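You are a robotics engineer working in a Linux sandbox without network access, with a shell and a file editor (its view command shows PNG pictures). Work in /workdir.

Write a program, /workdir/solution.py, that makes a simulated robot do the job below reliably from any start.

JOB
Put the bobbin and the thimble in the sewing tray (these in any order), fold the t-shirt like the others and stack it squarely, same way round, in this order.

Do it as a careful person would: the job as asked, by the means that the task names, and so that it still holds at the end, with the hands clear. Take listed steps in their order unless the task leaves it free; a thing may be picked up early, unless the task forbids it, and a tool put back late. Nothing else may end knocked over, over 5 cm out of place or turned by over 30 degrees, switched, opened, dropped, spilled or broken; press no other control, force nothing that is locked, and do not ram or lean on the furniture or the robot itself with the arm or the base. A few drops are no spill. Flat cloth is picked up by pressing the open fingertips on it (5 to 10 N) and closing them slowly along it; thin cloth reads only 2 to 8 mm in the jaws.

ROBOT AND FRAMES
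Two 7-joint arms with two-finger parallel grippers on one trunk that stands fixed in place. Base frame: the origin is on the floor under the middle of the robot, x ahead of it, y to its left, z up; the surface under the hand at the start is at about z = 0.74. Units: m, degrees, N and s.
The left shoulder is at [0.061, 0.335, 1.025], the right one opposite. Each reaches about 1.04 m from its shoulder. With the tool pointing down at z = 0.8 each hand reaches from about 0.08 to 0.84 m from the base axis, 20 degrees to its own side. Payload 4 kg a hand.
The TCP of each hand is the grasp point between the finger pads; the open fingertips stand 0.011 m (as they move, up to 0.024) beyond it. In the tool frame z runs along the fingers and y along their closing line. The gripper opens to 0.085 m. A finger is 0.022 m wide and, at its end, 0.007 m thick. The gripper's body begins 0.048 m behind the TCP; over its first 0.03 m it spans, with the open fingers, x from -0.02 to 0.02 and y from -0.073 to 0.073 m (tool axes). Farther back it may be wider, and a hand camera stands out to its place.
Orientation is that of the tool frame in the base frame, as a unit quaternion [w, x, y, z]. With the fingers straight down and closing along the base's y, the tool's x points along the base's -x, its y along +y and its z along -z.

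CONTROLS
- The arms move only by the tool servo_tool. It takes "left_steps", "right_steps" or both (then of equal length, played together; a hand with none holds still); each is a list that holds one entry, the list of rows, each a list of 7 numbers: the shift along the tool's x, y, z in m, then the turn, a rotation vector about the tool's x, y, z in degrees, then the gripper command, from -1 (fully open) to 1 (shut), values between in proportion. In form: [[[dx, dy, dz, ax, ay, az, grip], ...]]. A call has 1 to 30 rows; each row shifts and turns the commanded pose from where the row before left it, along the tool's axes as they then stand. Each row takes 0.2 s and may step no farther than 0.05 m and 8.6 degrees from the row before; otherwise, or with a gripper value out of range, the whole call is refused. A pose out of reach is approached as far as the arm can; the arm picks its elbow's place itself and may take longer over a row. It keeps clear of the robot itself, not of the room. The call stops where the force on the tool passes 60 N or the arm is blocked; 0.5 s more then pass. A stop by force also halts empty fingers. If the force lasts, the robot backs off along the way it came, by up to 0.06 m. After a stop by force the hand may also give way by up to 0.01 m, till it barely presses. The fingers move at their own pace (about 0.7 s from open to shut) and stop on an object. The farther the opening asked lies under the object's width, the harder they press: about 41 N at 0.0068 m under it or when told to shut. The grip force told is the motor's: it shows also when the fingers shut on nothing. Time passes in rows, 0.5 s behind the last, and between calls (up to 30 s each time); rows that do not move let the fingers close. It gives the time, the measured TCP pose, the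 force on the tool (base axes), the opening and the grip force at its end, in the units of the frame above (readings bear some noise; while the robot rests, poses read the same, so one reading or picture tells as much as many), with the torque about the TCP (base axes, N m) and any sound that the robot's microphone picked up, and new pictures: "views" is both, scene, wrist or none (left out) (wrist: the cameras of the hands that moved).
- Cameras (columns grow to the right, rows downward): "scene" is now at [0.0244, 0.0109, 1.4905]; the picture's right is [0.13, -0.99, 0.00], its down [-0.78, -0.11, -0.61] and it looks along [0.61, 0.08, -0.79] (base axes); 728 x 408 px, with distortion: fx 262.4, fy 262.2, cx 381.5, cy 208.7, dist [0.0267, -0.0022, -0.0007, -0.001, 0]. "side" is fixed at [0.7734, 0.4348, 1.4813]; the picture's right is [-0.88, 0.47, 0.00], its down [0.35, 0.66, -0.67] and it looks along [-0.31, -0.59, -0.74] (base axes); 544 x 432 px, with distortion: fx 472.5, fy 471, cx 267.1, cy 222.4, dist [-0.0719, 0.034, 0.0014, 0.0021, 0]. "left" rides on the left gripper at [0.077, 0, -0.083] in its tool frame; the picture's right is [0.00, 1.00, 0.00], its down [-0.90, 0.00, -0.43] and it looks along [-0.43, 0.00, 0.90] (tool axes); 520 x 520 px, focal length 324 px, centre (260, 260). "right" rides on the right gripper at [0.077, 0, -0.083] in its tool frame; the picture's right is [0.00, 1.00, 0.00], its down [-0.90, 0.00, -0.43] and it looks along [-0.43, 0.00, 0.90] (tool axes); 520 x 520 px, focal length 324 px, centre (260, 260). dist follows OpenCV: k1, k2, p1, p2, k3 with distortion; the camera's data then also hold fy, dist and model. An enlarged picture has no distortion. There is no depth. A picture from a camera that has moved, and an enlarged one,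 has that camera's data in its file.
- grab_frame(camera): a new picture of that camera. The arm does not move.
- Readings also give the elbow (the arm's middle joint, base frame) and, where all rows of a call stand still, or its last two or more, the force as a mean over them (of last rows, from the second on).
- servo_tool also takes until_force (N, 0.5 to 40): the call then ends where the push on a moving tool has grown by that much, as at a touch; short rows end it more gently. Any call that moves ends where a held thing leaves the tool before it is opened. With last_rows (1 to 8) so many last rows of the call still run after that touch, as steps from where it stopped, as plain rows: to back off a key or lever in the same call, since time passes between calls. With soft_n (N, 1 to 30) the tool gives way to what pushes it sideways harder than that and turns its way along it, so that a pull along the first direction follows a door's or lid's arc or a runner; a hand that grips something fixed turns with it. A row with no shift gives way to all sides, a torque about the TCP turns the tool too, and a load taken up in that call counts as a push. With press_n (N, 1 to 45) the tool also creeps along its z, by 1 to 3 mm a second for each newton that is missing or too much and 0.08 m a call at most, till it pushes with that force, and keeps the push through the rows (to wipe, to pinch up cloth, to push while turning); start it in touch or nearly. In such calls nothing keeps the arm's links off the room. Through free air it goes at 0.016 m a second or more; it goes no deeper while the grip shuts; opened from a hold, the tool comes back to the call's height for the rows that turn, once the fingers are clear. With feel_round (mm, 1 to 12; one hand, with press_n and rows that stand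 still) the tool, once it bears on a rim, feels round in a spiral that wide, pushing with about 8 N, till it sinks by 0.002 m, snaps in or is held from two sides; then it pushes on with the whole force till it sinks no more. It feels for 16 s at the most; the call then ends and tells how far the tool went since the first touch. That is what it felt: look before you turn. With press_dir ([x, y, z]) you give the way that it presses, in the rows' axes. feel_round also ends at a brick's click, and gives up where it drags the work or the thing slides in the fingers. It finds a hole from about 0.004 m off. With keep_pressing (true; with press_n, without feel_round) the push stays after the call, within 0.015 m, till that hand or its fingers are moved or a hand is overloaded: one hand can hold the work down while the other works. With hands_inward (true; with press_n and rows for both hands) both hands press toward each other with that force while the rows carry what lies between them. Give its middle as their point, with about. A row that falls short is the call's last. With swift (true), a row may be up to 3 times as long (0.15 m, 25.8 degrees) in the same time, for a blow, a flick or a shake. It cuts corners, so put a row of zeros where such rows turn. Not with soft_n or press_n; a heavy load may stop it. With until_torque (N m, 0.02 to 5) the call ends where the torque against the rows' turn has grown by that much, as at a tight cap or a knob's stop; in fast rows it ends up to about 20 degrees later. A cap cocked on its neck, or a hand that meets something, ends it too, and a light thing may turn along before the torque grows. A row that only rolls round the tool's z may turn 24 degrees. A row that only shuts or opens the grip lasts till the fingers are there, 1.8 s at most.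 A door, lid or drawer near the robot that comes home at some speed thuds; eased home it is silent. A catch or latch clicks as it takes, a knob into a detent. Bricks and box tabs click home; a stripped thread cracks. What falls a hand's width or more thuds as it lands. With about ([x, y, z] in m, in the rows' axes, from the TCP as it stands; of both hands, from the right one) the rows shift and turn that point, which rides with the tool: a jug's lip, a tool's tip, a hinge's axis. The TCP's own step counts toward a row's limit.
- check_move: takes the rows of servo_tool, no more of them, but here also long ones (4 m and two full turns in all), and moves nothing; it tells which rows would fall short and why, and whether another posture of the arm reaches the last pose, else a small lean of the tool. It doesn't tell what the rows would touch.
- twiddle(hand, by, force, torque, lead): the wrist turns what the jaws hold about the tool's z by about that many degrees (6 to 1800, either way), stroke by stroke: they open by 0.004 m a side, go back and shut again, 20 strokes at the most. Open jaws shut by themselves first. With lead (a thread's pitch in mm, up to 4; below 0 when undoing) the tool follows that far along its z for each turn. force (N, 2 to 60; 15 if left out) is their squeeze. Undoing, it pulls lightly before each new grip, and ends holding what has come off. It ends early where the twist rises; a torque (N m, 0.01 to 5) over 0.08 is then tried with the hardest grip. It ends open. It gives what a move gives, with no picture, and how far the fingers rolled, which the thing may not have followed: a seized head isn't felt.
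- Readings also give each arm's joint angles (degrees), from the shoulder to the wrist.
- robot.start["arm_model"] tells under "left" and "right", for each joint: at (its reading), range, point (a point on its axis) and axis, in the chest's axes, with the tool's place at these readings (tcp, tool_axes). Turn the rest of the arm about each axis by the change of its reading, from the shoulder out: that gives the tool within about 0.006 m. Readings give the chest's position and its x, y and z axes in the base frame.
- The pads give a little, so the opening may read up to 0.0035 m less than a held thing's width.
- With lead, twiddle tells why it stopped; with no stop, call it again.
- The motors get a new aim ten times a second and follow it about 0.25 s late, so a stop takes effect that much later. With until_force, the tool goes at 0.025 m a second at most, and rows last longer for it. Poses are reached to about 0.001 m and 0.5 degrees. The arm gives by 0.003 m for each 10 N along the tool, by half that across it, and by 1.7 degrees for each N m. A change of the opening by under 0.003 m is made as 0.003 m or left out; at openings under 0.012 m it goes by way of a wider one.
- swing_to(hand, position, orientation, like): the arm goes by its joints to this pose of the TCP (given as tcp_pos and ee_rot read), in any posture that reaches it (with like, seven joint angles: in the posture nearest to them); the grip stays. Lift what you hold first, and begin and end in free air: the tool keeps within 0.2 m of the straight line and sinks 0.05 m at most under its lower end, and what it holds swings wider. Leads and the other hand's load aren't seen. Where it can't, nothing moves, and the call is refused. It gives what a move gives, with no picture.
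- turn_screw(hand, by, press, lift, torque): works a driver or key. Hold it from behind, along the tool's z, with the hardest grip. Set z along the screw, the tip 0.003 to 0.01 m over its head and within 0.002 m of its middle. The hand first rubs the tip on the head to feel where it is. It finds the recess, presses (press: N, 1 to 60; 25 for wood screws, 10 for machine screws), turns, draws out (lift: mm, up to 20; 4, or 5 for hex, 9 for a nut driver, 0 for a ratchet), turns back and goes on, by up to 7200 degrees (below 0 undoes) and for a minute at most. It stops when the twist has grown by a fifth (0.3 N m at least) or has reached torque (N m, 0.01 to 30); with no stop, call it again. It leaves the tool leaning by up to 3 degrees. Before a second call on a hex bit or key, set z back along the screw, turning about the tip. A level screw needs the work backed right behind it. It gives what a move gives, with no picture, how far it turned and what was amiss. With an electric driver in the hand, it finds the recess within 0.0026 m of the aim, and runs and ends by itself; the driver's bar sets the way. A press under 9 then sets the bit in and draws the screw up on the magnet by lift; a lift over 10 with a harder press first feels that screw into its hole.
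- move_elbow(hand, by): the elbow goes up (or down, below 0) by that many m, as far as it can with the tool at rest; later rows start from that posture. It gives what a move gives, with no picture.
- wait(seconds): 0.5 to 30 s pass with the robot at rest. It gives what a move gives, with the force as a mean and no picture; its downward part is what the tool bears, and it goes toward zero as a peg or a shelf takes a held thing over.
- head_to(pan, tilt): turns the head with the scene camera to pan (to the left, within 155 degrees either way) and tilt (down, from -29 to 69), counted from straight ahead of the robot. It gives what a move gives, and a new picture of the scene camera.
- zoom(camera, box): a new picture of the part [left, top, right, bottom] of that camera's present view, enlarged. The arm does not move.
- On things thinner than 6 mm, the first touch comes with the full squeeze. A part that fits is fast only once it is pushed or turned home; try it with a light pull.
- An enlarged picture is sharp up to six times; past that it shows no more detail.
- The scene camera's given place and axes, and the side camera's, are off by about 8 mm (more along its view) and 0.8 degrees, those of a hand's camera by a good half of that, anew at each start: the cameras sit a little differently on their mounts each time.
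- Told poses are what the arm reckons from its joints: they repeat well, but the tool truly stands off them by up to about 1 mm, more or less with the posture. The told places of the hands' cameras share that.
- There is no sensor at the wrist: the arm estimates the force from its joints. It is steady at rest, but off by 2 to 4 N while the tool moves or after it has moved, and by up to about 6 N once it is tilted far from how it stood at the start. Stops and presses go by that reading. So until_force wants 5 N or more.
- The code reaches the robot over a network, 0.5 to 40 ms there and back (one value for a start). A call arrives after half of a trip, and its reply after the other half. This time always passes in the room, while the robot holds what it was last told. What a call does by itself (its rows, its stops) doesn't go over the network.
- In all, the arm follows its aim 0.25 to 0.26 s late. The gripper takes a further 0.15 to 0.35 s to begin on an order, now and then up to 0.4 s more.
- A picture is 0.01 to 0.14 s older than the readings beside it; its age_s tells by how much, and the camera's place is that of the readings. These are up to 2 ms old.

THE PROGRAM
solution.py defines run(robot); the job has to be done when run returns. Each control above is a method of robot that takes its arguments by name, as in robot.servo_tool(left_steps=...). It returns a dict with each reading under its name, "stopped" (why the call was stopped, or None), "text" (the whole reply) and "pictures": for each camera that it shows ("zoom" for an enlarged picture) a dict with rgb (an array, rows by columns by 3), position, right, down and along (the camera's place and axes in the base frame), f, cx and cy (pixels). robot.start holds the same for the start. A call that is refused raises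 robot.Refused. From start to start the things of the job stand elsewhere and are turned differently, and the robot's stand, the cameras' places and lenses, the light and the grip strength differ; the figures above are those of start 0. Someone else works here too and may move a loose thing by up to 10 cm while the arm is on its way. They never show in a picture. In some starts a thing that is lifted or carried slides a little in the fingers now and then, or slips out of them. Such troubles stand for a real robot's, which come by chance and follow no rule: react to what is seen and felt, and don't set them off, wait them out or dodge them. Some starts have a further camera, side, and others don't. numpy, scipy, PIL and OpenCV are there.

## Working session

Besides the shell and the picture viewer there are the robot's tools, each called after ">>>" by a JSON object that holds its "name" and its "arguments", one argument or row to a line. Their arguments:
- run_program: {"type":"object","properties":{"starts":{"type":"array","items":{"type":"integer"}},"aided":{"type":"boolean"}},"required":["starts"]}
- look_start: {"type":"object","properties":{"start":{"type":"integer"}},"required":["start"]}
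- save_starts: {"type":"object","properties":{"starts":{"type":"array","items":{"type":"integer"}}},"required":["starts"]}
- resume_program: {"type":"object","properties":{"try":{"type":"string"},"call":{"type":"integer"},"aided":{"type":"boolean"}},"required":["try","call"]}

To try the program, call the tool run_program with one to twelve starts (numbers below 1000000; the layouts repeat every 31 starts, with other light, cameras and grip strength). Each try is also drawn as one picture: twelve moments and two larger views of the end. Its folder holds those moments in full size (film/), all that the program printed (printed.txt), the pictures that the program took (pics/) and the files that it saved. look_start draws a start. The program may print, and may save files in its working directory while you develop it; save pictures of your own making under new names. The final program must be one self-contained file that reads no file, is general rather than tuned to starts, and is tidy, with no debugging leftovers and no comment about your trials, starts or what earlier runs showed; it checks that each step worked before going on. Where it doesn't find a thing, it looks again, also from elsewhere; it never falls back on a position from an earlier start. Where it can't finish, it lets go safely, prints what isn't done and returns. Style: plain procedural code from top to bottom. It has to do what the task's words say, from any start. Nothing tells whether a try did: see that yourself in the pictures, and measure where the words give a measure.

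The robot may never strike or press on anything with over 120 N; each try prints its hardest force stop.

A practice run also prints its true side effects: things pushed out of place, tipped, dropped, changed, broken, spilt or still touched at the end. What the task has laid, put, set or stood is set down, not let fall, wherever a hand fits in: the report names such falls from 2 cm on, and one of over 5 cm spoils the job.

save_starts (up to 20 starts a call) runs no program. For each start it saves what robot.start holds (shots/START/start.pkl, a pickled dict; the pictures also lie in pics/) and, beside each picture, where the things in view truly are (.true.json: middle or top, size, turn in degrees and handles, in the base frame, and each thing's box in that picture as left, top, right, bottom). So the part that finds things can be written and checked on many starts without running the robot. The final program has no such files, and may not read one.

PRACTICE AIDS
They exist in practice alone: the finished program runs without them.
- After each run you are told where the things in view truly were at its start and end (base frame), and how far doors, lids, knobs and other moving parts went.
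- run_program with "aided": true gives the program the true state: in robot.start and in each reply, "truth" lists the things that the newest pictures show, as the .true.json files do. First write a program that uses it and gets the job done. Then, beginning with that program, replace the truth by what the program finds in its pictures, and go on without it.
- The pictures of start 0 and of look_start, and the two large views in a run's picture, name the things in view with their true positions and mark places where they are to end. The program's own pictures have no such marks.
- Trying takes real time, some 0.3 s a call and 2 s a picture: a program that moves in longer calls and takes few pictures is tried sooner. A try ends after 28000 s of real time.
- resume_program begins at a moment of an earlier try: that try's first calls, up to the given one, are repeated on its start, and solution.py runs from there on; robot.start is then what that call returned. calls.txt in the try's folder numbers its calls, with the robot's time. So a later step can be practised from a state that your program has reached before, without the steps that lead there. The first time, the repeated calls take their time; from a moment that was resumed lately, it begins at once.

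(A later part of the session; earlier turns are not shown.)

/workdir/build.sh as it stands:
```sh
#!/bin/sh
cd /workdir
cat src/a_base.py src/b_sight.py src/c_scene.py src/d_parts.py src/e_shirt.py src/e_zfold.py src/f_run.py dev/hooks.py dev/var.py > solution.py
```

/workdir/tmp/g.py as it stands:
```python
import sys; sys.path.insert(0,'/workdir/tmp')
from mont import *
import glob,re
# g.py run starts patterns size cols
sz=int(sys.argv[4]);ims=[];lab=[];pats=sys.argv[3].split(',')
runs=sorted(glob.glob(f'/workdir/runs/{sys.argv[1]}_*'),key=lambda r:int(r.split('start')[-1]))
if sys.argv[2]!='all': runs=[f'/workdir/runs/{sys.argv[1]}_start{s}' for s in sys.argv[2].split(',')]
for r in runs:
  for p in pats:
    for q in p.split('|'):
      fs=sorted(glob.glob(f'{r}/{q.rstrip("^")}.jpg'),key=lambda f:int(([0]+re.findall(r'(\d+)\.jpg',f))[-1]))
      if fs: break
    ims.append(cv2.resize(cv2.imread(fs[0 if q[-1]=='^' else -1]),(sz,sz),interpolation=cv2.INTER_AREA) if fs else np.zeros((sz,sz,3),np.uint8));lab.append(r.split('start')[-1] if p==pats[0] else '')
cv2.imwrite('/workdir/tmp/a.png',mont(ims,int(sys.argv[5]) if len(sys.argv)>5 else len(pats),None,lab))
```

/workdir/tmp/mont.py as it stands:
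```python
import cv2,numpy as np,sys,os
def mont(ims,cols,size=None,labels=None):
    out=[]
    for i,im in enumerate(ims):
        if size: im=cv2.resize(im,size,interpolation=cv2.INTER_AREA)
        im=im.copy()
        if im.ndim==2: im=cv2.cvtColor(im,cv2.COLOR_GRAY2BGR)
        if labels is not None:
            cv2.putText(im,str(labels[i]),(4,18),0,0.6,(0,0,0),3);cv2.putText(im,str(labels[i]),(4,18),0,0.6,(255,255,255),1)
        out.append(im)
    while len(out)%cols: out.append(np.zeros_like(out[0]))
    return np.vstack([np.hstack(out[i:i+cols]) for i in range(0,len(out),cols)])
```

```bash
cd /workdir && cat src/a_base.py
```

```text
import itertools

import numpy as np
import cv2
from scipy import ndimage
from scipy.optimize import least_squares
from scipy.spatial import cKDTree
from scipy.spatial.transform import Rotation

HANDS = ("left", "right")
TABLE_Z = 0.74
TIP = 0.024                  # shut fingertips beyond the TCP
WRIST = 0.31                 # wrist joint behind the TCP
ARM_REACH = 0.729            # from the shoulder to the wrist joint
TRUNK = 0.05                 # radius that the arms keep out of
UNSAFE = 1000.0              # the cost of a way that is not safe
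STRAIGHT_DOWN = np.diag([-1.0, 1.0, -1.0])

state = {}


class GiveUp(Exception):
    """A step failed and there is no way left to put it right."""


# ---------------------------------------------------------------- geometry

def heading(degrees):
    a = np.radians(degrees)
    return np.stack([np.cos(a), np.sin(a)], -1)


def bearing(v):
    v = np.asarray(v)
    return np.degrees(np.arctan2(v[..., 1], v[..., 0]))


def wrap(degrees, period=360.0):
    return (degrees + period / 2) % period - period / 2


def norm(v):
    return np.linalg.norm(v, axis=-1)


def at_height(xy, height):
    """The point that far above the table."""
    xy = np.asarray(xy, float)
    return np.concatenate([xy[..., :2], np.broadcast_to(TABLE_Z + np.asarray(height, float), xy.shape[:-1])[..., None]], -1)


def turn(vector):
    """Rotation matrices from rotation vectors (radians)."""
    vector = np.asarray(vector, float)
    return Rotation.from_rotvec(vector.reshape(-1, 3)).as_matrix().reshape(vector.shape[:-1] + (3, 3))


def turn_of(matrix):
    return Rotation.from_matrix(matrix.reshape(-1, 3, 3)).as_rotvec().reshape(matrix.shape[:-2] + (3,))


def tool_axes(yaw, lean=(0.0, 0.0)):
    """Fingers down, turned by yaw, then tipped by the level vector lean (degrees) toward where it points."""
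    yaw, lean = np.radians(yaw), np.radians(lean)
    tilt = np.stack([lean[..., 1], -lean[..., 0], 0 * lean[..., 0]], -1)
    return turn(tilt) @ turn(np.multiply.outer(yaw, [0.0, 0.0, 1.0])) @ STRAIGHT_DOWN


def grip_for(opening):
    return float(np.clip(1 - 2 * opening / 0.085, -1, 1))


def tip_beyond_tcp(opening):
    return float(np.sqrt(0.05713 ** 2 - (opening / 2 - 0.0049) ** 2)) - 0.0325


# ---------------------------------------------------------------- arm model

def chain(hand, joints):
    """Joint points, joint axes, TCP and tool axes for an array of joint readings."""
    model = state["model"][hand]
    angles = np.radians(joints - model["at"])
    rot = np.broadcast_to(np.eye(3), angles.shape[:-1] + (3, 3))
    shift = np.zeros(angles.shape[:-1] + (3,)) + state["chest"]
    points, axes = [], []
    for i in range(7):
        point, axis = model["point"][i], model["axis"][i]
        points.append(rot @ point + shift)
        axes.append(rot @ axis)
        k = np.cross(np.eye(3), axis)
        a = angles[..., i, None, None]
        rot = rot @ (np.eye(3) + np.sin(a) * k + (1 - np.cos(a)) * (k @ k))
        shift = points[-1] - rot @ point
    return np.stack(points, -2), np.stack(axes, -2), rot @ model["tcp"] + shift, rot @ model["tool_axes"].T


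def follow(hand, joints, places, axes):
    """The joints along ways of poses (way, step, ...), moving as little as they can, as the arm does."""
    q = np.broadcast_to(joints, (len(places), 7)).astype(float)
    track = []
    for step in range(places.shape[1]):
        for _ in range(2):
            points, directions, tcp, rot = chain(hand, q)
            jacobian = np.concatenate([np.cross(directions, tcp[:, None] - points), directions], -1)
            off = axes[:, step] @ rot.transpose(0, 2, 1)
            twist = np.stack([off[:, 2, 1] - off[:, 1, 2], off[:, 0, 2] - off[:, 2, 0], off[:, 1, 0] - off[:, 0, 1]], -1)
            error = np.concatenate([places[:, step] - tcp, twist / 2], -1)
            weights = np.linalg.solve(jacobian.transpose(0, 2, 1) @ jacobian + 1e-4 * np.eye(6), error[..., None])
            q = q + np.clip(np.degrees(jacobian @ weights)[..., 0], -25, 25)
        track.append(q)
    return np.stack(track, 1)


# A "spot" is a hand's pose as six numbers: the shut fingertips' x, y, z, then yaw and lean as in tool_axes.

def spot(xy, height, yaw, lean=(0.0, 0.0)):
    return np.array([xy[0], xy[1], TABLE_Z + height, yaw, lean[0], lean[1]], float)


def poses_of(spots):
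    axes = tool_axes(spots[..., 3], spots[..., 4:6])
    return spots[..., :3] - TIP * axes[..., 2], axes


def between(a, b, steps):
    """Even steps from a (left out) to b; a and b may be arrays of spots."""
    share = np.arange(1, steps + 1)[:, None] / steps
    return a[..., None, :] + (b - a)[..., None, :] * share


# Balls round the gripper, its camera and the wrist: x, y, z in the tool frame and radius.
HAND_BALLS = np.array([[0, 0, 0.008, 0.016], [0, 0.022, -0.04, 0.026], [0, -0.022, -0.04, 0.026],
                       [0, 0.028, -0.082, 0.032], [0, -0.028, -0.082, 0.032], [0.08, 0, -0.095, 0.026],
                       [-0.05, 0, -0.11, 0.027], [0.058, 0, -0.17, 0.032],
                       [0, 0, -0.13, 0.047], [0, 0, -0.19, 0.048], [0, 0, -0.25, 0.048], [0, 0, -0.31, 0.056]])
ARM_RADII = np.array([0.05, 0.05, 0.052, 0.072, 0.06, 0.055, 0.052])
RADII = np.concatenate([HAND_BALLS[:, 3], ARM_RADII])
BERTHS = RADII + 0.009 * (np.arange(len(RADII)) > 10)       # the robot keeps its arms farther apart than its hands


def balls(hand, joints):
    """The middles of the balls that wrap the arm; their sizes are RADII."""
    points, _, tcp, rot = chain(hand, joints)
    shoulder, elbow, wrist = points[..., 1, :], points[..., 3, :], points[..., 5, :]
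    arm = [wrist + (elbow - wrist) * k for k in (0.25, 0.5, 0.75, 1.0)]
    arm += [elbow + (shoulder - elbow) * k for k in (0.2, 0.4, 0.6)]
    return np.concatenate([tcp[..., None, :] + HAND_BALLS[:, :3] @ np.swapaxes(rot, -1, -2), np.stack(arm, -2)], -2)


def margins(hand, joints, spots):
    """The room kept along ways of spots (way, step, 6) by the reach, each joint and the arm's bulk, in cm or in
    steps of 4 degrees, below 0 where the way is not safe. Also gives the joints along the ways."""
    places, axes = poses_of(spots)
    stretch = places - WRIST * axes[..., 2] - state["chest"] - state["model"][hand]["point"][1]
    length = norm(stretch)[..., None]
    track = follow(hand, joints, places - stretch * np.maximum(1 - ARM_REACH / length, 0), axes)
    low, high = state["model"][hand]["range"].T
    spare = np.minimum(track - low - [10, 10, 10, 0, 10, 8, 12], high - track - [10, 10, 10, 3, 10, 8, 12]) / 4
    spare[..., 5] = np.minimum(spare[..., 5], (track[..., 5] - 14) / 4)
    return np.concatenate([(ARM_REACH - length) * 100, spare, room_gap(balls(hand, track)) * 100], -1), track


def room_gap(middles):
    """The least gaps between an arm's balls and the trunk, the table top, the walls and the tall things on the table."""
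    gaps = [(norm(middles[..., :2]) - RADII - TRUNK).min(-1), (middles[..., 1:, 2] - TABLE_Z - RADII[1:]).min(-1) * 4]
    for normal, offset in state["walls"]:
        gaps.append((middles[..., :2] @ normal - offset - RADII - state["doubt"]).min(-1))
    if "clutter" in state:
        corner, cell, distances = state["clutter"]
        cells = np.moveaxis((middles[..., 1:, :] - corner) / cell, -1, 0)
        gaps.append((ndimage.map_coordinates(distances, cells, order=1, mode="nearest") - RADII[1:]).min(-1) * 2)
    return np.stack(gaps, -1)


def arms_gap(left_joints, right_joints):
    """The gap between each ball of either arm and the other arm."""
    a, b = balls("left", left_joints), balls("right", right_joints)
    squares = (a * a).sum(-1)[..., :, None] + (b * b).sum(-1)[..., None, :] - 2 * a @ np.swapaxes(b, -1, -2)
    gaps = np.sqrt(np.maximum(squares, 0)) - BERTHS[:, None] - BERTHS
    return np.concatenate([gaps.min(-1), gaps.min(-2)], -1)


def safety(ways, joints):
    """All margins (way, step, figure) of ways {hand: (way, step, 6)} played together from these joints; a hand with
    joints but no way holds still. Also gives the joints along the ways."""
    figures, tracks = [], {hand: q[None, None] for hand, q in joints.items()}
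    for hand in ways:
        margin, tracks[hand] = margins(hand, joints[hand], ways[hand])
        figures.append(margin)
    if len(tracks) == 2:
        figures.append(arms_gap(tracks["left"], tracks["right"]) * 100)
    return np.concatenate(figures, -1), tracks


def legs_of(corners, step, angle):
    """Into how many steps each leg between the corners (hand, corner, 6) has to be cut."""
    legs = np.diff(corners, axis=1)
    roll, tip = abs(legs[..., 3]), norm(legs[..., 4:6])
    turning = np.hypot(roll, tip) + 0.25 * np.minimum(roll, tip)
    return np.maximum(np.ceil(np.maximum(norm(legs[..., :3]) / step, turning / angle).max(0) - 1e-6), 1).astype(int)


def cut(corners, counts):
    return np.concatenate([between(corners[..., i, :], corners[..., i + 1, :], n) for i, n in enumerate(counts)], -2)


# A "key" is a spot and three more numbers that tell how readily it gives, in degrees: in yaw, in lean across the
# closing line and in lean along it.
FREE, LOOSE, STEADY, FIRM, PINCH = (60, 40, 40), (30, 35, 35), (12, 35, 35), (12, 20, 15), (10, 22, 2.5)


def key(xy, height, yaw, give, lean=(0.0, 0.0)):
    return np.r_[spot(xy, height, yaw, lean), give]


def bend(keys, others):
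    """Bends the keys {hand: (key, 9)} as little as it takes to make the way through them safe, with the other hands
    at the given joints. Gives the cost, the bent spots and the joints at the first of them."""
    hands = list(keys)
    given = np.array([keys[hand] for hand in hands])
    slack, shape = given[..., 6:], given[..., 6:].shape
    openers = [easy_pose(hand, keys[hand][0]) for hand in hands]
    joints = {**others, **{hand: opener[1] for hand, opener in zip(hands, openers)}}
    corners = np.concatenate([[opener[0][None] for opener in openers], given[..., :6]], 1)
    counts = np.r_[4, legs_of(corners[:, 1:], 0.07, 22.0)]

    def trial(changes):
        turned = changes.reshape((-1,) + shape) * slack
        bent = np.repeat(corners[None], len(turned), 0)
        bent[:, :, 1:, 3] += turned[..., 0]
        yaw = bent[:, :, 1:, 3]
        bent[:, :, 1:, 4:6] += turned[..., 1:2] * heading(yaw) + turned[..., 2:3] * heading(yaw + 90)
        bent[:, :, 0, 3] = bent[:, :, 1, 3]
        ways = cut(bent, counts)
        figures, tracks = safety({hand: ways[:, i] for i, hand in enumerate(hands)}, joints)
        figures = figures[:, 3:].reshape(len(figures), -1)
        misses = [changes, 0.4 * np.diff(turned, axis=2).reshape(len(turned), -1) / 20, 1.5 * np.minimum(figures - 1.0, 0)]
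        return np.concatenate(misses, 1), figures.min(1), bent, tracks

    size = int(np.prod(shape))
    changes, shares = np.zeros(size), np.array([0, 0.03, 0.1, 0.25, 0.5, 0.75, 1.0])[:, None]
    misses, least, bent, tracks = trial(changes[None])
    best = 0
    for _ in range(20 if misses.any() else 0):
        probes = trial(changes + np.vstack([np.zeros(size), 0.02 * np.eye(size)]))[0]
        slopes = (probes[1:] - probes[0]) / 0.02
        step = np.linalg.solve(slopes @ slopes.T + 0.5 * np.eye(size), -slopes @ probes[0])
        step *= min(1.0, 35 / max(abs(step * slack.ravel()).max(), 1e-9))
        misses, least, bent, tracks = trial(changes + shares * step)
        costs = (misses ** 2).sum(1)
        best = int(np.argmin(costs))
        changes = changes + shares[best] * step
        if costs[best] > 0.98 * costs[0]:
            break
    cost = (misses[best] ** 2).sum() + (UNSAFE if least[best] < 0 else 0)
    return cost, dict(zip(hands, bent[best, :, 1:])), {hand: tracks[hand][best, 3] for hand in hands}


def plan(options):
    """The cheapest safe way among the options {hand: [(cost, keys)]}, each also tried with the hand turned half
    round; a hand with none rests. Gives the cost, the spots, the first joints and which option each hand took."""
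    others = {hand: state["rest"][hand][1] for hand in HANDS if hand not in options}
    alone = []
    for hand, choices in options.items():
        found = []
        for number, (cost, keys) in enumerate(choices):
            keys = np.array(keys)
            rolls = keys[:, 3] - middle_yaw(hand, keys)
            half_turns = sorted(range(-720, 721, 180), key=lambda more: abs(rolls + more).max())
            for more in half_turns[:1 + (abs(rolls + half_turns[1]).max() < 175)]:
                turned = keys + more * np.eye(9)[3]
                result = bend({hand: turned}, others)
                found.append((cost + result[0], cost, turned, number, result))
        alone.append(sorted(found, key=lambda choice: choice[0]))
    best = None
    for choices in sorted(itertools.product(*alone), key=lambda choices: sum(choice[0] for choice in choices))[:6]:
        if best and best[0] < sum(choice[0] for choice in choices) + 1.0:
            break
        cost, spots, joints = choices[0][4] if others else bend({h: c[2] for h, c in zip(options, choices)}, others)
        cost += sum(choice[1] for choice in choices)
        if not best or cost < best[0]:
            best = cost, spots, joints, {hand: choice[3] for hand, choice in zip(options, choices)}
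    return best


# ---------------------------------------------------------------- motion

def note(reply):
    state["now"] = reply
    trace_note(reply)  #D
    return reply


def joints_of(hand):
    return np.array(state["now"][hand + "_joint angles"], float)


def opening(hand):
    return state["now"][hand + "_opening"]


def pose(hand):
    w, x, y, z = state["now"][hand + "_ee_rot"]
    return np.array(state["now"][hand + "_tcp_pos"], float), Rotation.from_quat([x, y, z, w]).as_matrix()


def shoulder(hand):
    return state["chest"][:2] + state["model"][hand]["point"][0][:2]


def middle_yaw(hand, xy):
    """The yaw at which the wrist's roll is in the middle of its range."""
    return bearing(np.asarray(xy)[..., :2] - shoulder(hand)) + (180 if hand == "left" else -180)


def here(hand):
    place, axes = pose(hand)
    along = axes[:, 2]
    lean = np.degrees(np.arccos(np.clip(-along[2], -1, 1))) * along[:2] / max(norm(along[:2]), 1e-9)
    yaw = bearing(-(tool_axes(0.0, lean) @ STRAIGHT_DOWN).T @ axes[:, 0])
    tip = place + TIP * along
    guess = middle_yaw(hand, tip) + joints_of(hand)[6] * (-1 if hand == "left" else 1)
    return np.array([*tip, guess + wrap(yaw - guess), *lean])


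def easy_pose(hand, where):
    """A spot well within reach on the way to this one, and about the joints for it with the elbow up."""
    side = 1 if hand == "right" else -1
    az = bearing(where[:2] - shoulder(hand))
    joints = np.array([side * az, 20, 0, 90, 0, 70, side * (where[3] - middle_yaw(hand, where))])
    return spot(shoulder(hand) + 0.48 * heading(az), 0.2, where[3]), joints


def elbow_up(hand, where):
    """The joints that hold the hand at this spot with the elbow up."""
    first, joints = easy_pose(hand, where)
    return margins(hand, joints, between(first, where, 6)[None])[1][0, -1]


def play(robot, ways, **options):
    """Runs the ways {hand: (places, axes)}, with each hand's grip as last set. Gives why they ended early, or None."""
    count, done = len(next(iter(ways.values()))[0]), 0
    for _ in range(count // 30 + 4):
        steps = {}
        for hand, (places, turns) in ways.items():
            place, axes = pose(hand)
            places, turns = np.vstack([place, places[done:done + 30]]), np.concatenate([axes[None], turns[done:done + 30]])
            shift = np.einsum("nji,nj->ni", turns[:-1], np.diff(places, axis=0))
            twist = np.degrees(turn_of(turns[:-1].transpose(0, 2, 1) @ turns[1:]))
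            share = np.minimum(0.0495 / np.maximum(norm(shift), 1e-9), 1), np.minimum(8.5 / np.maximum(norm(twist), 1e-9), 1)
            rows = np.c_[shift * share[0][:, None], twist * share[1][:, None], np.full(len(shift), state["grip"][hand])]
            steps[hand + "_steps"] = [rows.tolist()]
        given = {name: value for name, value in options.items() if name != "views" or done + 30 >= count}
        stopped = note(robot.servo_tool(**steps, **given))["stopped"]
        if stopped and not ("left the tool" in stopped and min(state["grip"][hand] for hand in ways) < 0.9):
            return stopped
        done += 30 if not stopped else int(np.argmin(sum(norm(way[0][done:done + 30] - pose(hand)[0]) for hand, way in ways.items())))
        if done >= count:
            return None
    return stopped


def hold_still(robot, openings, rows=1, **options):
    """Rows that only set the fingers of these hands; an opening of 0 shuts them."""
    for hand, width in openings.items():
        state["grip"][hand] = grip_for(width)
    steps = {hand + "_steps": [[[0, 0, 0, 0, 0, 0, state["grip"][hand]]] * rows] for hand in openings}
    return note(robot.servo_tool(**steps, **options))


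def glide(robot, goals, step=0.044, **options):
    """Straight legs through the goals {hand: spots}. Gives why the arms stopped short, or None."""
    corners = np.array([np.vstack([here(hand), goal]) for hand, goal in goals.items()])
    ways = cut(corners, legs_of(corners, step, 8.0))
    return play(robot, {hand: poses_of(way) for hand, way in zip(goals, ways)}, **options)


def touch_down(robot, hand, where, step, force):
    """Lowers the hand toward the spot till it touches. The force reading jumps at times, so a touch well above
    the spot must be felt again."""
    for _ in range(4):
        before = here(hand)[2]
        glide(robot, {hand: [where]}, step, until_force=force)
        if here(hand)[2] < where[2] + 0.008 or before - here(hand)[2] < 0.002:
            return


def stretch_of(spots, first, last=None):
    return {hand: way[first:last] for hand, way in spots.items()}


def raised(where, by):
    return where + by * np.eye(len(where))[2]


def drawn_back(where, by):
    """The spot that far back along the fingers."""
    return where - by * np.r_[tool_axes(where[3], where[4:6])[:, 2], np.zeros(len(where) - 3)]


def swing(robot, hand, joints, where=None, splits=2):
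    """One swing by the joints; where the robot finds no way, in halves and at last by rows."""
    place, axes = chain(hand, joints)[2:] if where is None else poses_of(where)
    x, y, z, w = Rotation.from_matrix(axes).as_quat()
    try:
        return not note(robot.swing_to(hand=hand, position=place.tolist(), orientation=[w, x, y, z], like=joints.tolist()))["stopped"]
    except robot.Refused as e:
        trace("refused", hand, joints_of(hand), joints, str(e))  #D
        if splits:
            return swing(robot, hand, (joints + joints_of(hand)) / 2, None, splits - 1) and swing(robot, hand, joints, where, splits - 1)
        way = between(joints_of(hand), joints, int(abs(joints - joints_of(hand)).sum() / 3) + 1)
        return not play(robot, {hand: chain(hand, way)[2:]}) and norm(pose(hand)[0] - place) < 0.02


def swings_between(hand, joints, end):
    """The joints to swing through from these joints {hand: joints} to end, with the arm lifted at either end where
    that keeps it clearer. Gives their cost, the room that they keep and the joints."""
    start, lift, options = joints[hand], np.eye(7)[1], []
    lack = min(room_gap(balls(hand, start[None]))[:, 1:].min(), 0)
    for first, last in ((0, 0), (0, 14), (14, 0), (14, 14), (0, 26), (26, 0), (26, 26)):
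        stops = [start - first * lift] * (first > 0) + [end - last * lift] * (last > 0) + [end]
        way = {**joints, hand: cut(np.array([start] + stops), [16] * len(stops))[1:-2]}
        gaps = room_gap(balls(hand, way[hand]))
        room = min(gaps[:, 1:].min() - lack, 0.012)
        apart = min(arms_gap(way["left"], way["right"]).min(), gaps[:, 0].min(), 0.012)
        options.append((0.003 * len(stops) + 3 * (0.012 - room) + 0.012 - apart, room, stops))
        if min(room, apart) > (0.0 if lack else 0.01):
            break
    return min(options, key=lambda option: option[0])


def travel(robot, goals):
    """Swings empty hands to the goals {hand: (spot, joints)} and a hand with none to its rest, by way of the rests
    where the way is not clear. A swing keeps clear of the robot by itself, but not of the room."""
    goals, failed = {**state["rest"], **goals}, None
    for attempt in range(3):
        plans = []
        for resting in ([], ["left"], ["right"], ["left", "right"], ["right", "left"])[3 * min(attempt, 1):]:
            for order in [order for order in (HANDS, HANDS[::-1]) if order != failed]:
                joints, swings, total, least = {hand: joints_of(hand) for hand in HANDS}, [], 0.0, 1.0
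                for hand, (where, end) in [(h, state["rest"][h]) for h in resting] + [(h, goals[h]) for h in order]:
                    if abs(end - joints[hand]).max() > 1.5:
                        cost, room, stops = swings_between(hand, joints, end)
                        swings += [(hand, stop, None) for stop in stops[:-1]] + [(hand, end, where)]
                        joints[hand], total, least = end, total + cost, min(least, room)
                plans.append((total, least, swings, order))
            if min(plan[0] for plan in plans) < 0.013:
                break
        total, least, swings, failed = min(plans, key=lambda plan: plan[0])
        if total > 0.03: trace("tight travel", total, least, [(h, e.round()) for h, e, w in swings])  #D
        if least > -0.03 and all(swing(robot, *one) for one in swings):
            return
        for hand in HANDS:
            glide(robot, {hand: [drawn_back(here(hand), 0.04)]})
    raise GiveUp("the arms found no clear way")


def set_out(robot, route):
    """Brings the hands to the first spots of a planned route and gives its spots."""
    cost, spots, joints, _ = route
    if cost >= UNSAFE:
        raise GiveUp("the work is out of the arms' safe reach")
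    travel(robot, {hand: (spots[hand][0], joints[hand]) for hand in spots})
    return spots


def begin(robot):
    start = note(robot.start)
    state["chest"] = np.array(start["chest position"], float)
    state["model"] = {hand: {key: np.array(value, float) for key, value in start["arm_model"][hand].items()} for hand in HANDS}
    for model in state["model"].values():
        model["axis"] /= norm(model["axis"])[:, None]
    state["grip"] = {hand: -1.0 for hand in HANDS}
    state["walls"], state["doubt"], state["mount"], state["casts"] = [], 0.03, {}, {}
```

```bash
cd /workdir && cat dev/hooks.py | head -120; cat tmp/s.sh; cat dry.sh; ls runs | tail -30; cat runs/060_start700/printed.txt | cut -c1-400 | tail -32
```

```text
import time,os,sys,traceback,pickle
DRY=os.environ.get('DRY')
LOG=sys.stdout if DRY else open('log.txt','w')
np.set_printoptions(precision=3,suppress=True,linewidth=220)
TUNE={}
def T(n,d): return TUNE.get(n,d)
def fmt(a):
    if isinstance(a,(float,np.floating)): return '%.4g'%a
    if isinstance(a,(list,tuple)): return '('+' '.join(fmt(x) for x in a)+')'
    return str(a).replace('\n','') if isinstance(a,np.ndarray) else str(a)
def trace(*a): print('%.0f'%state['now']['time'],*[fmt(x) for x in a],file=LOG,flush=True)
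def thing(n,r=None):
    for t in (r or state['now']).get('truth',[]):
        if t['name']==n: return t
def trace_begin(robot):
    state['robot']=robot;state['t0']=time.time();state['n']=0;f=robot.start['pictures']['scene']['f']
    TUNE.update(variant(VAR.get(f,int(round(f*10))),f in VAR));trace('TUNE',TUNE)
def topview(v,c,r=0.26,res=0.001,h=0.006,marks=(),angle=0):
    g=grid_round((0,0),r,res)[::-1,::-1];g=c+g[...,:1]*heading(angle)+g[...,1:]*heading(angle+90)
    im=np.zeros(g.shape[:2]+(3,),np.uint8)
    for w in v[::-1]:
        p=project(w,at_height(g,h)).astype(np.float32);ok=np.isfinite(sample(w,'bright',at_height(g,h)))
        im[ok]=cv2.remap(w['rgb'][...,::-1].copy(),p[...,0],p[...,1],cv2.INTER_LINEAR)[ok]
    for pts,col in marks:
        pts=np.atleast_2d(pts)
        for q in pts:
            x,y=(q-c)@heading(angle),(q-c)@heading(angle+90);cv2.circle(im,(int(round((r-y)/res)),int(round((r-x)/res))),0 if len(pts)>30 else 3,col,-1)
    return im
def dev_relief(views,c,r,res,angle=0,top=0.11):
    g=grid_round((0,0),r,res)[::-1,::-1];g=c+g[...,:1]*heading(angle)+g[...,1:]*heading(angle+90);L=np.arange(-0.002,top,0.002);S=[]
    for v in views:
        b=np.log(v['rgb'].astype(np.float32).sum(2)+20);v['fine']=np.where(np.isfinite(v['bright']),cv2.GaussianBlur(b,(0,0),0.8)-cv2.GaussianBlur(b,(0,0),4),np.nan).astype(np.float32)
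    B=lambda x:cv2.GaussianBlur(x,(0,0),0.005/res)
    for l in L:
        p=[np.nan_to_num(sample(v,'fine',at_height(g,l))) for v in views]
        S.append(cv2.GaussianBlur(np.mean([B(a*b)/np.sqrt(B(a*a)*B(b*b)+1e-10) for a,b in itertools.combinations(p,2)],0),(0,0),1.5))
    return ndimage.median_filter(L[np.argmax(S,0)],5)
def heat(H,size): return cv2.resize(cv2.applyColorMap((np.clip(H/0.05,0,1)*255).astype(np.uint8),cv2.COLORMAP_TURBO),(size,size),interpolation=cv2.INTER_NEAREST)
def trace_survey(views):
    trace('mount',[np.r_[m[:3]*1000,np.degrees(m[3:])].round(1) for m in state['mount'].values()],'table',state['table'],[-o for n,o in state['walls']],'tray',state['tray'],'pile',state['pile'],'rest',[r[0] for r in state['rest'].values()])
    if DRY: return
    pickle.dump(({k:v for k,v in state.items() if k not in('robot','clutter','now')},[{k:v[k] for k in('camera','position')} for v in views]),open('state.pkl','wb'))
    g,h=state['heights'];a=topview(views[::-1][2:]+views[-2:],state['middle'],0.8,0.003,0);cv2.imwrite('map.jpg',np.hstack([a,heat(h[::-1,::-1]/6,len(a))]))
def trace_top(tag,views,outline,marks,*more):
    t=thing('baby t-shirt');trace(tag,*more,'top',t and t['top_z'])
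    if DRY: return
    c=(outline.max(0)+outline.min(0))/2;r=0.14 if tag in('heap','bundle') else 0.24;state['n']+=1
    a=topview(views,c,r,r/240,marks=[(outline[::2],(255,0,0)),(np.array(marks),(0,0,255))])
    cv2.imwrite('%s_%d.jpg'%(tag,state['n']),a);cv2.imwrite('%sH_%d.jpg'%(tag,state['n']),heat(H:=dev_relief(views,c,r,0.0015,top=0.07),len(a)))
    m=np.zeros(H.shape,np.uint8);cv2.fillPoly(m,[np.int32((r-(outline-c))[:,::-1]/0.0015)],1);trace('   relief',np.percentile(H[cv2.erode(m,np.ones((15,15)))>0],[5,50,90,99])*1000)
def trace_route(tag,route,bites=None):
    trace('route',tag,route[0],route[3],'real %.0f'%(time.time()-state['t0']),bites and [bites[h][route[3][h]][1] for h in bites])
    if route[0]>=UNSAFE or DRY and route[0]>15:
        hs=list(route[1]);c=np.array([route[1][h] for h in hs]);n=legs_of(c,0.05,12);w=cut(c,n);f=safety({h:w[i][None] for i,h in enumerate(hs)},{**{h:state['rest'][h][1] for h in HANDS},**route[2]})[0][0]
        nm=[h[0]+'.'+x for h in hs for x in['reach']+['J%d'%j for j in range(1,8)]+['trunk','table','back','side'][:2+len(state['walls'])]+['clutter']];nm+=['arms']*99;leg=np.repeat(np.arange(1,len(n)+1),n)
        trace('worst',sorted({nm[j]:'%s %.1f@%d'%(nm[j],f[:,j].min(),leg[f[:,j].argmin()]) for j in np.argsort(-f.min(0)) if f[:,j].min()<0.2}.values()))
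    for h,k in route[1].items(): trace('   ',h,' '.join('(%.0f,%.0f,%.0f)'%tuple(x[3:]) for x in k))
def trace_side(tag,lie):
    if DRY: return
    robot=state['robot'];c=(here('left')[:3]+here('right')[:3])/2-[0,0,0.17]
    for cam in('side','scene'):
        if cam not in robot.start['pictures']: continue
        v=view_of(robot.start,cam);u=project(v,c);h=0.24*v['lens'][0,0]/norm(c-v['position']);H,W=v['rgb'].shape[:2];h=min(h,H/2-1);u=np.clip(u,[h,h],[W-h,H-h])
        cv2.imwrite('%s_%s.jpg'%(tag,cam),robot.zoom(camera=cam,box=[int(u[0]-h),int(u[1]-h),int(u[0]+h),int(u[1]+h)])['pictures']['zoom']['rgb'][...,::-1])
def trace_end(robot,tag='end'):
    c,a,size=state['pile'];vs=[]
    for d in(a+90,a-90): vs+=look(robot,c,0.33,None,10*heading(d),'right')
    t=thing('baby t-shirt');trace('END',t and {k:t[k] for k in t if k in('corners','top_z','neck')},'real %.0f'%(time.time()-state['t0']))
    if DRY: return
    box=along_edges(np.array([c+i*size[0]/2*heading(a)+j*size[1]/2*heading(a+90) for i,j in((1,1),(-1,1),(-1,-1),(1,-1))]),0.002)
    im=topview(vs[::-1],c,0.14,0.28/480,0.06,[(box,(255,0,0))],a);cv2.imwrite(tag+'.jpg',im);cv2.imwrite(tag+'H.jpg',heat(dev_relief(vs,c,0.14,0.0012,a)-0.04,len(im)))
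JL=None if DRY else open('joints.txt','w')
def trace_note(r):
    if DRY: return
    print('%.1f'%r['time'],*[fmt(np.array(r[h+k],float).round(d)) for h in HANDS for k,d in(('_joint angles',0),('_tcp_pos',3),('_wrist_force',0),('_opening',4))],(r.get('stopped') or '')[:90],file=JL,flush=True)
    if r.get('stopped') and 'as much as was asked' not in r['stopped']: trace('STOP',r['stopped'][:110],*[np.array(r[h+'_joint angles']).round() for h in HANDS],*[np.array(r[h+'_wrist_force']).round() for h in HANDS])

def snap(robot,c,half=0.15):
    if DRY: return
    state['k']=state.get('k',0)+1
    for cam in('side','scene'):
        if cam not in robot.start['pictures']: continue
        v=view_of(robot.start,cam);u=project(v,c);h=half*v['lens'][0,0]/((c-v['position'])@v['axes'][:,2]);H,W=v['rgb'].shape[:2];h=min(h,H/2-1);u=np.clip(u,[h,h],[W-h,H-h])
        cv2.imwrite('m%s%02d.jpg'%(cam,state['k']),cv2.resize(robot.zoom(camera=cam,box=[int(u[0]-h),int(u[1]-h),int(u[0]+h),int(u[1]+h)])['pictures']['zoom']['rgb'][...,::-1],(400,400),interpolation=cv2.INTER_AREA))
def filmed(robot,goals,step,at):
    if not T('film',0): return carry(robot,goals,step)
    first=0
    for k in at:
        ok=carry(robot,stretch_of(goals,first,k+1),step);first=k+1
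        c=np.mean([here(h)[:3] for h in goals],0);c[2]=max(c[2]-0.06,0.78);snap(robot,c)
        if not ok: return ok
    return ok

def shot(robot,hand):
    if DRY or hand not in T('shots',()): return
    state['s']=state.get('s',0)+1
    cv2.imwrite('p%02d.jpg'%state['s'],robot.grab_frame(camera=hand)['pictures'][hand]['rgb'][220:480,130:390,::-1])
for d in $(ls -d /workdir/runs/$1_start* | sort -t t -k3 -n); do echo "== ${d##*start} $(grep -m1 TUNE $d/log.txt | cut -d' ' -f3- | tr -d "' ")"; awk '$2=="pinch"{printf "%s%.1f ", substr($3,1,1), $(NF-1)*1000} $2=="route"{printf "[%s %.0f] ",$3,$4} $2=="scooped"{printf "sc%.1f ",$3*1000} $2=="STOP"||$2=="GIVEUP"||/Error/{printf "<%s> ", substr($0,1,100)} END{print ""}' $d/log.txt; grep -E "^[0-9]+ side-?1" $d/log.txt | sed -E 's/.*\[\[(.*)\]\].*/\1/; s/0\.//g; s/ +/ /g' | tr '\n' '|'; echo; done
cd /workdir; ./build.sh; python3 tmp/dry.py 24 10 6 8 28 12 23 16 22 4 9 27 30 15 > tmp/d1.txt 2>&1 &
python3 tmp/dry.py 0 1 2 3 5 7 11 13 17 18 19 20 21 25 26 29 > tmp/d2.txt 2>&1; wait
045_start645
045_start646
045_start647
045_start648
045_start649
047_start639
048_start630
049_start639
050_start639
051_start639
052_start639
053_start639
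054_start639
055_start639
056_start639
057_start639
058_start639
059_start639
060_start700
060_start701
060_start702
060_start703
060_start704
060_start705
060_start706
060_start707
060_start708
060_start710
060_start712
060_start723
Stopped, as the work is out of the arms' safe reach. Not done: fold the t-shirt; stack it squarely.
```

```bash
cd /workdir && for s in 700 712; do sed -n '/side1/,$p' runs/060_start$s/log.txt | cut -c1-330; echo; done; cat tmp/dry.py; python3 tmp/g.py 060 700,712 'map,side1_*,strip_*' 320 4
```

```text
324 side1 (([ 0.56  -0.282] 81.08) [[-0.053 -0.059 -0.064 -0.068 -0.075 -0.081 -0.087] [ 0.072  0.076  0.074  0.072  0.076  0.074  0.071]]) top None
324    relief [ 6. 18. 32. 58.]
324 route first 71.89 {'left': 0, 'right': 1} real 831 None
324     left (-5,42,-18) (-7,15,-2) (-5,15,-3) (1,22,2) (-4,18,-6) (-4,23,-18) (-4,11,-29) (-3,6,-35) (-1,7,-35) (-4,14,-37)
324     right (-146,-1,-0) (-146,-3,-1) (-147,-9,-2) (-144,-7,-5) (-145,-3,4) (-145,1,-7) (-145,-10,-6) (-145,-7,-3) (-141,-4,-3) (-100,5,-11)
324 goal 30.48 ([ 0.62  -0.165] 86.16) 0.4559
324 goal 16.16 ([ 0.611 -0.177] 78.16) 0.456
324 goal 1049 ([ 0.644 -0.165] 94.16) None
324 goal 53.74 ([ 0.649 -0.17 ] 70.16) None
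324 route slide 0.456 {'left': 0, 'right': 0} real 1266 None
324     left (85,-0,-3) (85,-0,-3) (83,-0,-3) (80,-1,-3) (78,-1,-3) (78,-1,-3)
324     right (-275,0,6) (-275,1,6) (-277,1,6) (-280,1,6) (-282,1,6) (-282,1,6)
377 slid ([ 0.001 -0.002 -0.001 -0.043  0.    -0.292] [-0.    -0.001 -0.     0.293 -0.069 -0.201])
398 strip ([ 0.615 -0.179] 79.43) 0.3424 0.1457 top None
398    relief [ 6. 14. 30. 52.]
398 route hem 1027 {'left': 0, 'right': 0} real 1413 (259.4 259.4)
398 worst (arms -0.6@3 l.J6 0.0@5 l.J7 -0.1@7 l.clutter -0.1@7)
398     left (-27,23,18) (-11,-0,0) (-3,9,1) (-14,20,19) (-5,41,-2) (-14,8,-31) (-3,16,-37) (7,-5,-36) (2,-2,-28) (10,5,-42)
398     right (-201,12,9) (-199,2,7) (-199,-14,10) (-192,-2,0) (-190,8,-3) (-186,0,-2) (-182,11,-1) (-183,9,11) (-187,9,15) (-183,19,7)
398 GIVEUP the work is out of the arms' safe reach

297 side1 (([ 0.667 -0.09 ] 78.05) [[-0.054 -0.06  -0.065 -0.068 -0.071 -0.072 -0.073] [ 0.077  0.085  0.088  0.084  0.082  0.085  0.078]]) top None
297    relief [ 6. 16. 30. 46.]
297 route first 27.47 {'left': 1, 'right': 0} real 751 None
297     left (303,6,-5) (305,4,-6) (302,10,-7) (302,16,-11) (309,23,-16) (318,17,-35) (310,-7,-32) (293,12,-4) (304,-16,-26) (308,-10,-36)
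297     right (-192,7,9) (-192,7,6) (-190,-2,3) (-191,-2,0) (-190,-1,16) (-190,20,4) (-189,17,18) (-184,16,30) (-188,28,16) (-189,34,13)
297 goal 35.82 ([ 0.658 -0.121] 78.22) None
297 goal 41.63 ([ 0.666 -0.11 ] 86.22) None
297 goal 23.26 ([ 0.665 -0.115] 70.22) 0.7598
297 goal 42.49 ([ 0.675 -0.109] 94.22) None
297 route slide 0.7598 {'left': 0, 'right': 0} real 1216 None
297     left (80,-1,-6) (80,-1,-4) (77,-1,-3) (73,-1,-3) (70,0,-2) (70,2,-5)
297     right (-280,-0,4) (-280,1,6) (-283,1,6) (-287,2,6) (-290,2,6) (-290,-3,7)
351 slid ([ 0.001 -0.    -0.001  0.016  0.112  0.05 ] [ 0.001  0.002 -0.001  0.163  0.26   0.3  ])
373 strip ([ 0.669 -0.114] 71.18) 0.3377 0.1532 top None
373    relief [ 6. 14. 24. 46.]
373 route hem 1037 {'left': 1, 'right': 0} real 1334 (211.2 251.2)
373 worst (arms -3.6@5 l.clutter -1.2@5)
373     left (116,7,0) (121,3,-5) (118,7,-1) (112,23,-12) (115,23,17) (126,-20,-52) (123,-4,-47) (124,-6,-36) (126,-5,-34) (128,-7,-34)
373     right (-24,6,9) (-39,7,-1) (-49,-5,8) (-14,-2,1) (-13,-5,28) (-7,11,11) (-18,27,5) (-17,29,16) (-13,42,5) (-7,41,9)
373 GIVEUP the work is out of the arms' safe reach

import sys,os,pickle,copy,json,glob
os.environ['DRY']='1'
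exec(compile(open('/workdir/solution.py').read(),'/workdir/solution.py','exec'))
sys.path.insert(0,'/workdir/tmp')
import kin
OVER=eval(os.environ.get('TUNE','{}'))
def variant(v,k): return OVER
W={}
class Fake:
    class Refused(Exception): pass
    def __init__(s,n):
        s.start=kin.load(n);s.start.setdefault('stopped',None);s.r={k:v for k,v in s.start.items()}
    def set(s,h,q):
        _,_,p,R=chain(h,q);x,y,z,w=Rotation.from_matrix(R).as_quat()
        s.r=dict(s.r);s.r[h+'_joint angles']=q.round(1).tolist();s.r[h+'_tcp_pos']=p;s.r[h+'_ee_rot']=[w,x,y,z]
        lo,hi=state['model'][h]['range'].T
        if (q<lo).any() or (q>hi).any(): print('   LIMIT',h,q.round())
        g=arms_gap(*[np.array(s.r[k+'_joint angles']) for k in HANDS]).min()
        if g<-0.004: print('   ARMSGAP %.3f'%g)
    def swing_to(s,hand,position,orientation,like): s.set(hand,np.array(like));s.r['time']+=2;return s.r
    def grab_frame(s,camera): return s.r
    def wait(s,seconds): return s.r
    def servo_tool(s,**k):
        for h in HANDS:
            if h+'_steps' not in k: continue
            p,R=pose(h);P=[];A=[]
            for row in k[h+'_steps'][0]:
                row=np.array(row)
                if norm(row[:3])>0.05 or norm(row[3:6])>8.6: raise s.Refused(str(row))
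                p=p+R@row[:3];R=R@turn(np.radians(row[3:6]));P.append(p);A.append(R)
            q=follow(h,joints_of(h),np.array(P+P[-1:])[None],np.array(A+A[-1:])[None])[0,-1]
            if norm(chain(h,q)[2]-p)>0.004: print('   SHORT',h,norm(chain(h,q)[2]-p))
            W[h]=q;s.r[h+'_opening']=max(W.get('hold',0.011),(1-row[6])*0.0425)
        for h in HANDS:
            if h+'_steps' in k: s.r[h+'_joint angles']=W[h].tolist()
        for h in HANDS:
            if h+'_steps' in k: s.set(h,W[h])
        s.r['time']+=0.5+0.2*len(P);s.r['stopped']=None
        return s.r
real={k:globals()[k] for k in('view_of','find_table','find_pile','find_tray','pick_and_place','plan_laying','fold_side','look','fold_hem','slide')}
def view_of(reply,camera): return {'camera':camera}
def calibrate(v): pass
def find_work(v): return (W['pile'][0]+W['heap'][0])/2
def find_table(v):
    a,f,wy=W['table'];state['table']=(a,f);state['walls']=[(-heading(a),-(f+0.65)),(heading(a+90),wy)]
def find_tray(v,n,w): return W['tray']
def find_pile(v,n,w,h=0): return W['pile']
def map_clutter(v):
    a,f,wy=W['table'];g=grid_round(state['middle'],0.8,0.01);h=np.zeros(g.shape[:2]);L=lambda x,y:(f+x)*heading(a)+(wy+y)*heading(a+90)
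    h[box_gap(g,(L(0.21,0.78),a,(0.224,0.085)))<0.008]=0.08;h[box_gap(g,(L(0.53,0.95),a,(0.22,0.45)))<0.008]=0.16
    state['heights']=g,h;mark_obstacles()
def find_part(v,name,near,within): return W[name]
def awkwardness(v,p,r): return {y:0 for y in range(0,180,15)}
def pick_and_place(robot,name,place,slot,views):
    W['hold']=2*PARTS[name][2];r=real['pick_and_place'](robot,name,place,slot,views);W[name]=r;W['hold']=0.011;return r
def look(robot,target,*a,**k):
    r=real['look'](robot,target,*a,**k)
    if not r: print('   NOLOOK',target,a,k)
    return r
HEAP=np.array([(0.465,-0.233),(0.505,-0.272),(0.623,-0.224),(0.645,-0.17),(0.62,-0.10),(0.57,-0.08),(0.511,-0.072),(0.493,-0.205)])
def ccw(p):
    p=along_edges(np.array(p),0.001);return ndimage.gaussian_filter1d(p if cv2.contourArea(p.astype(np.float32),oriented=True)>0 else p[::-1],1.2,axis=0,mode='wrap')
def shirt_outline(v,near,level,on_pile=False): return ccw(W['shape'])
def seen_closer(v,o,c): return o,c
real['lay_out']=lay_out
def plan_laying(bites,lie): W['lie']=lie;return real['plan_laying'](bites,lie)
def lay_out(*a):
    real['lay_out'](*a);p=W['poly']=SHIRT.copy();p[:,0]=np.maximum(p[:,0],-0.08);W['shape']=placed(p,*W['lie'])
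def fold_side(robot,lie,outline):
    side=1;r=real['fold_side'](robot,lie,outline);p=W['poly'];p[:,0]=side*np.minimum(side*p[:,0],0.08);W['shape']=placed(p,*W['lie']);return r
real['take_cloth']=take_cloth;real['plan_hem']=plan_hem
def plan_hem(lie,length,outline): W['hem']=1;return real['plan_hem'](lie,length,outline)
def take_cloth(*a):
    r=real['take_cloth'](*a)
    if W.pop('hem',0): p=W['poly'];p[:,1]=np.maximum(p[:,1],0.15);W['shape']=placed(p,*W['lie'])
    return r
real['plan_slide']=plan_slide
def plan_slide(lie,goal,length):
    r=real['plan_slide'](lie,goal,length);W[id(r)]=(lie,goal,r);return r
def slide(robot,route):
    real['slide'](robot,route);lie,goal,_=W[id(route)];W['shape']=placed(unplaced(W['shape'],*lie),*goal);W['lie']=(placed(unplaced(W['lie'][0],*lie),*goal),W['lie'][1]+goal[1]-lie[1])
def trace_end(r,tag=''): trace('END real %.0f'%(time.time()-state['t0']))
def trace_top(*a): pass
def trace_survey(*a): pass
def world(n):
    t=kin.truth(n);W.clear();h=t['baby t-shirt'];oc=np.array(h['own_corners'])[:,:2]
    if 'upright holder' in t and n!=14: ho=t['upright holder'];W['table']=(0.0,ho['centre'][0]-0.21,ho['centre'][1]-0.79)
    else:
        state.clear();begin(Fake(n));vs=[real['view_of'](kin.load(n),c) for c in('scene','left','right')];state['middle']=np.array(h['centre'][:2]);real['find_table'](vs)
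        W['table']=(*state['table'],state['walls'][1][1]);print('table',W['table'])
    a=W['table'][0];p=t.get('folded baby t-shirt')
    if p: W['pile']=(np.array(p['centre'][:2]),a+wrap(p['yaw']+90-a,180),np.array([0.178,0.163]))
    else: W['pile']=(np.array(h['centre'][:2])+placed((0.25,0.05),0,a),a,np.array([0.178,0.163]))
    tr=t['sewing tray'];W['tray']=(np.array(tr['centre'][:2]),tr['yaw'],np.array([0.13,0.1]))
    for k in PARTS: W[k]=np.array(t[k]['centre'][:2]) if k in t else W['tray'][0]+placed((0.15,-0.1),0,a)
    W['heap']=(np.array(h['centre'][:2]),);rot=bearing(oc[2]-oc[1])-bearing(np.array([0.055,0.158]))
    W['shape']=placed(HEAP-(0.555,-0.17),W['heap'][0],rot+90)
for n in sys.argv[1:]:
    print('=====',n);world(int(n));state.clear();run(Fake(int(n)))
```

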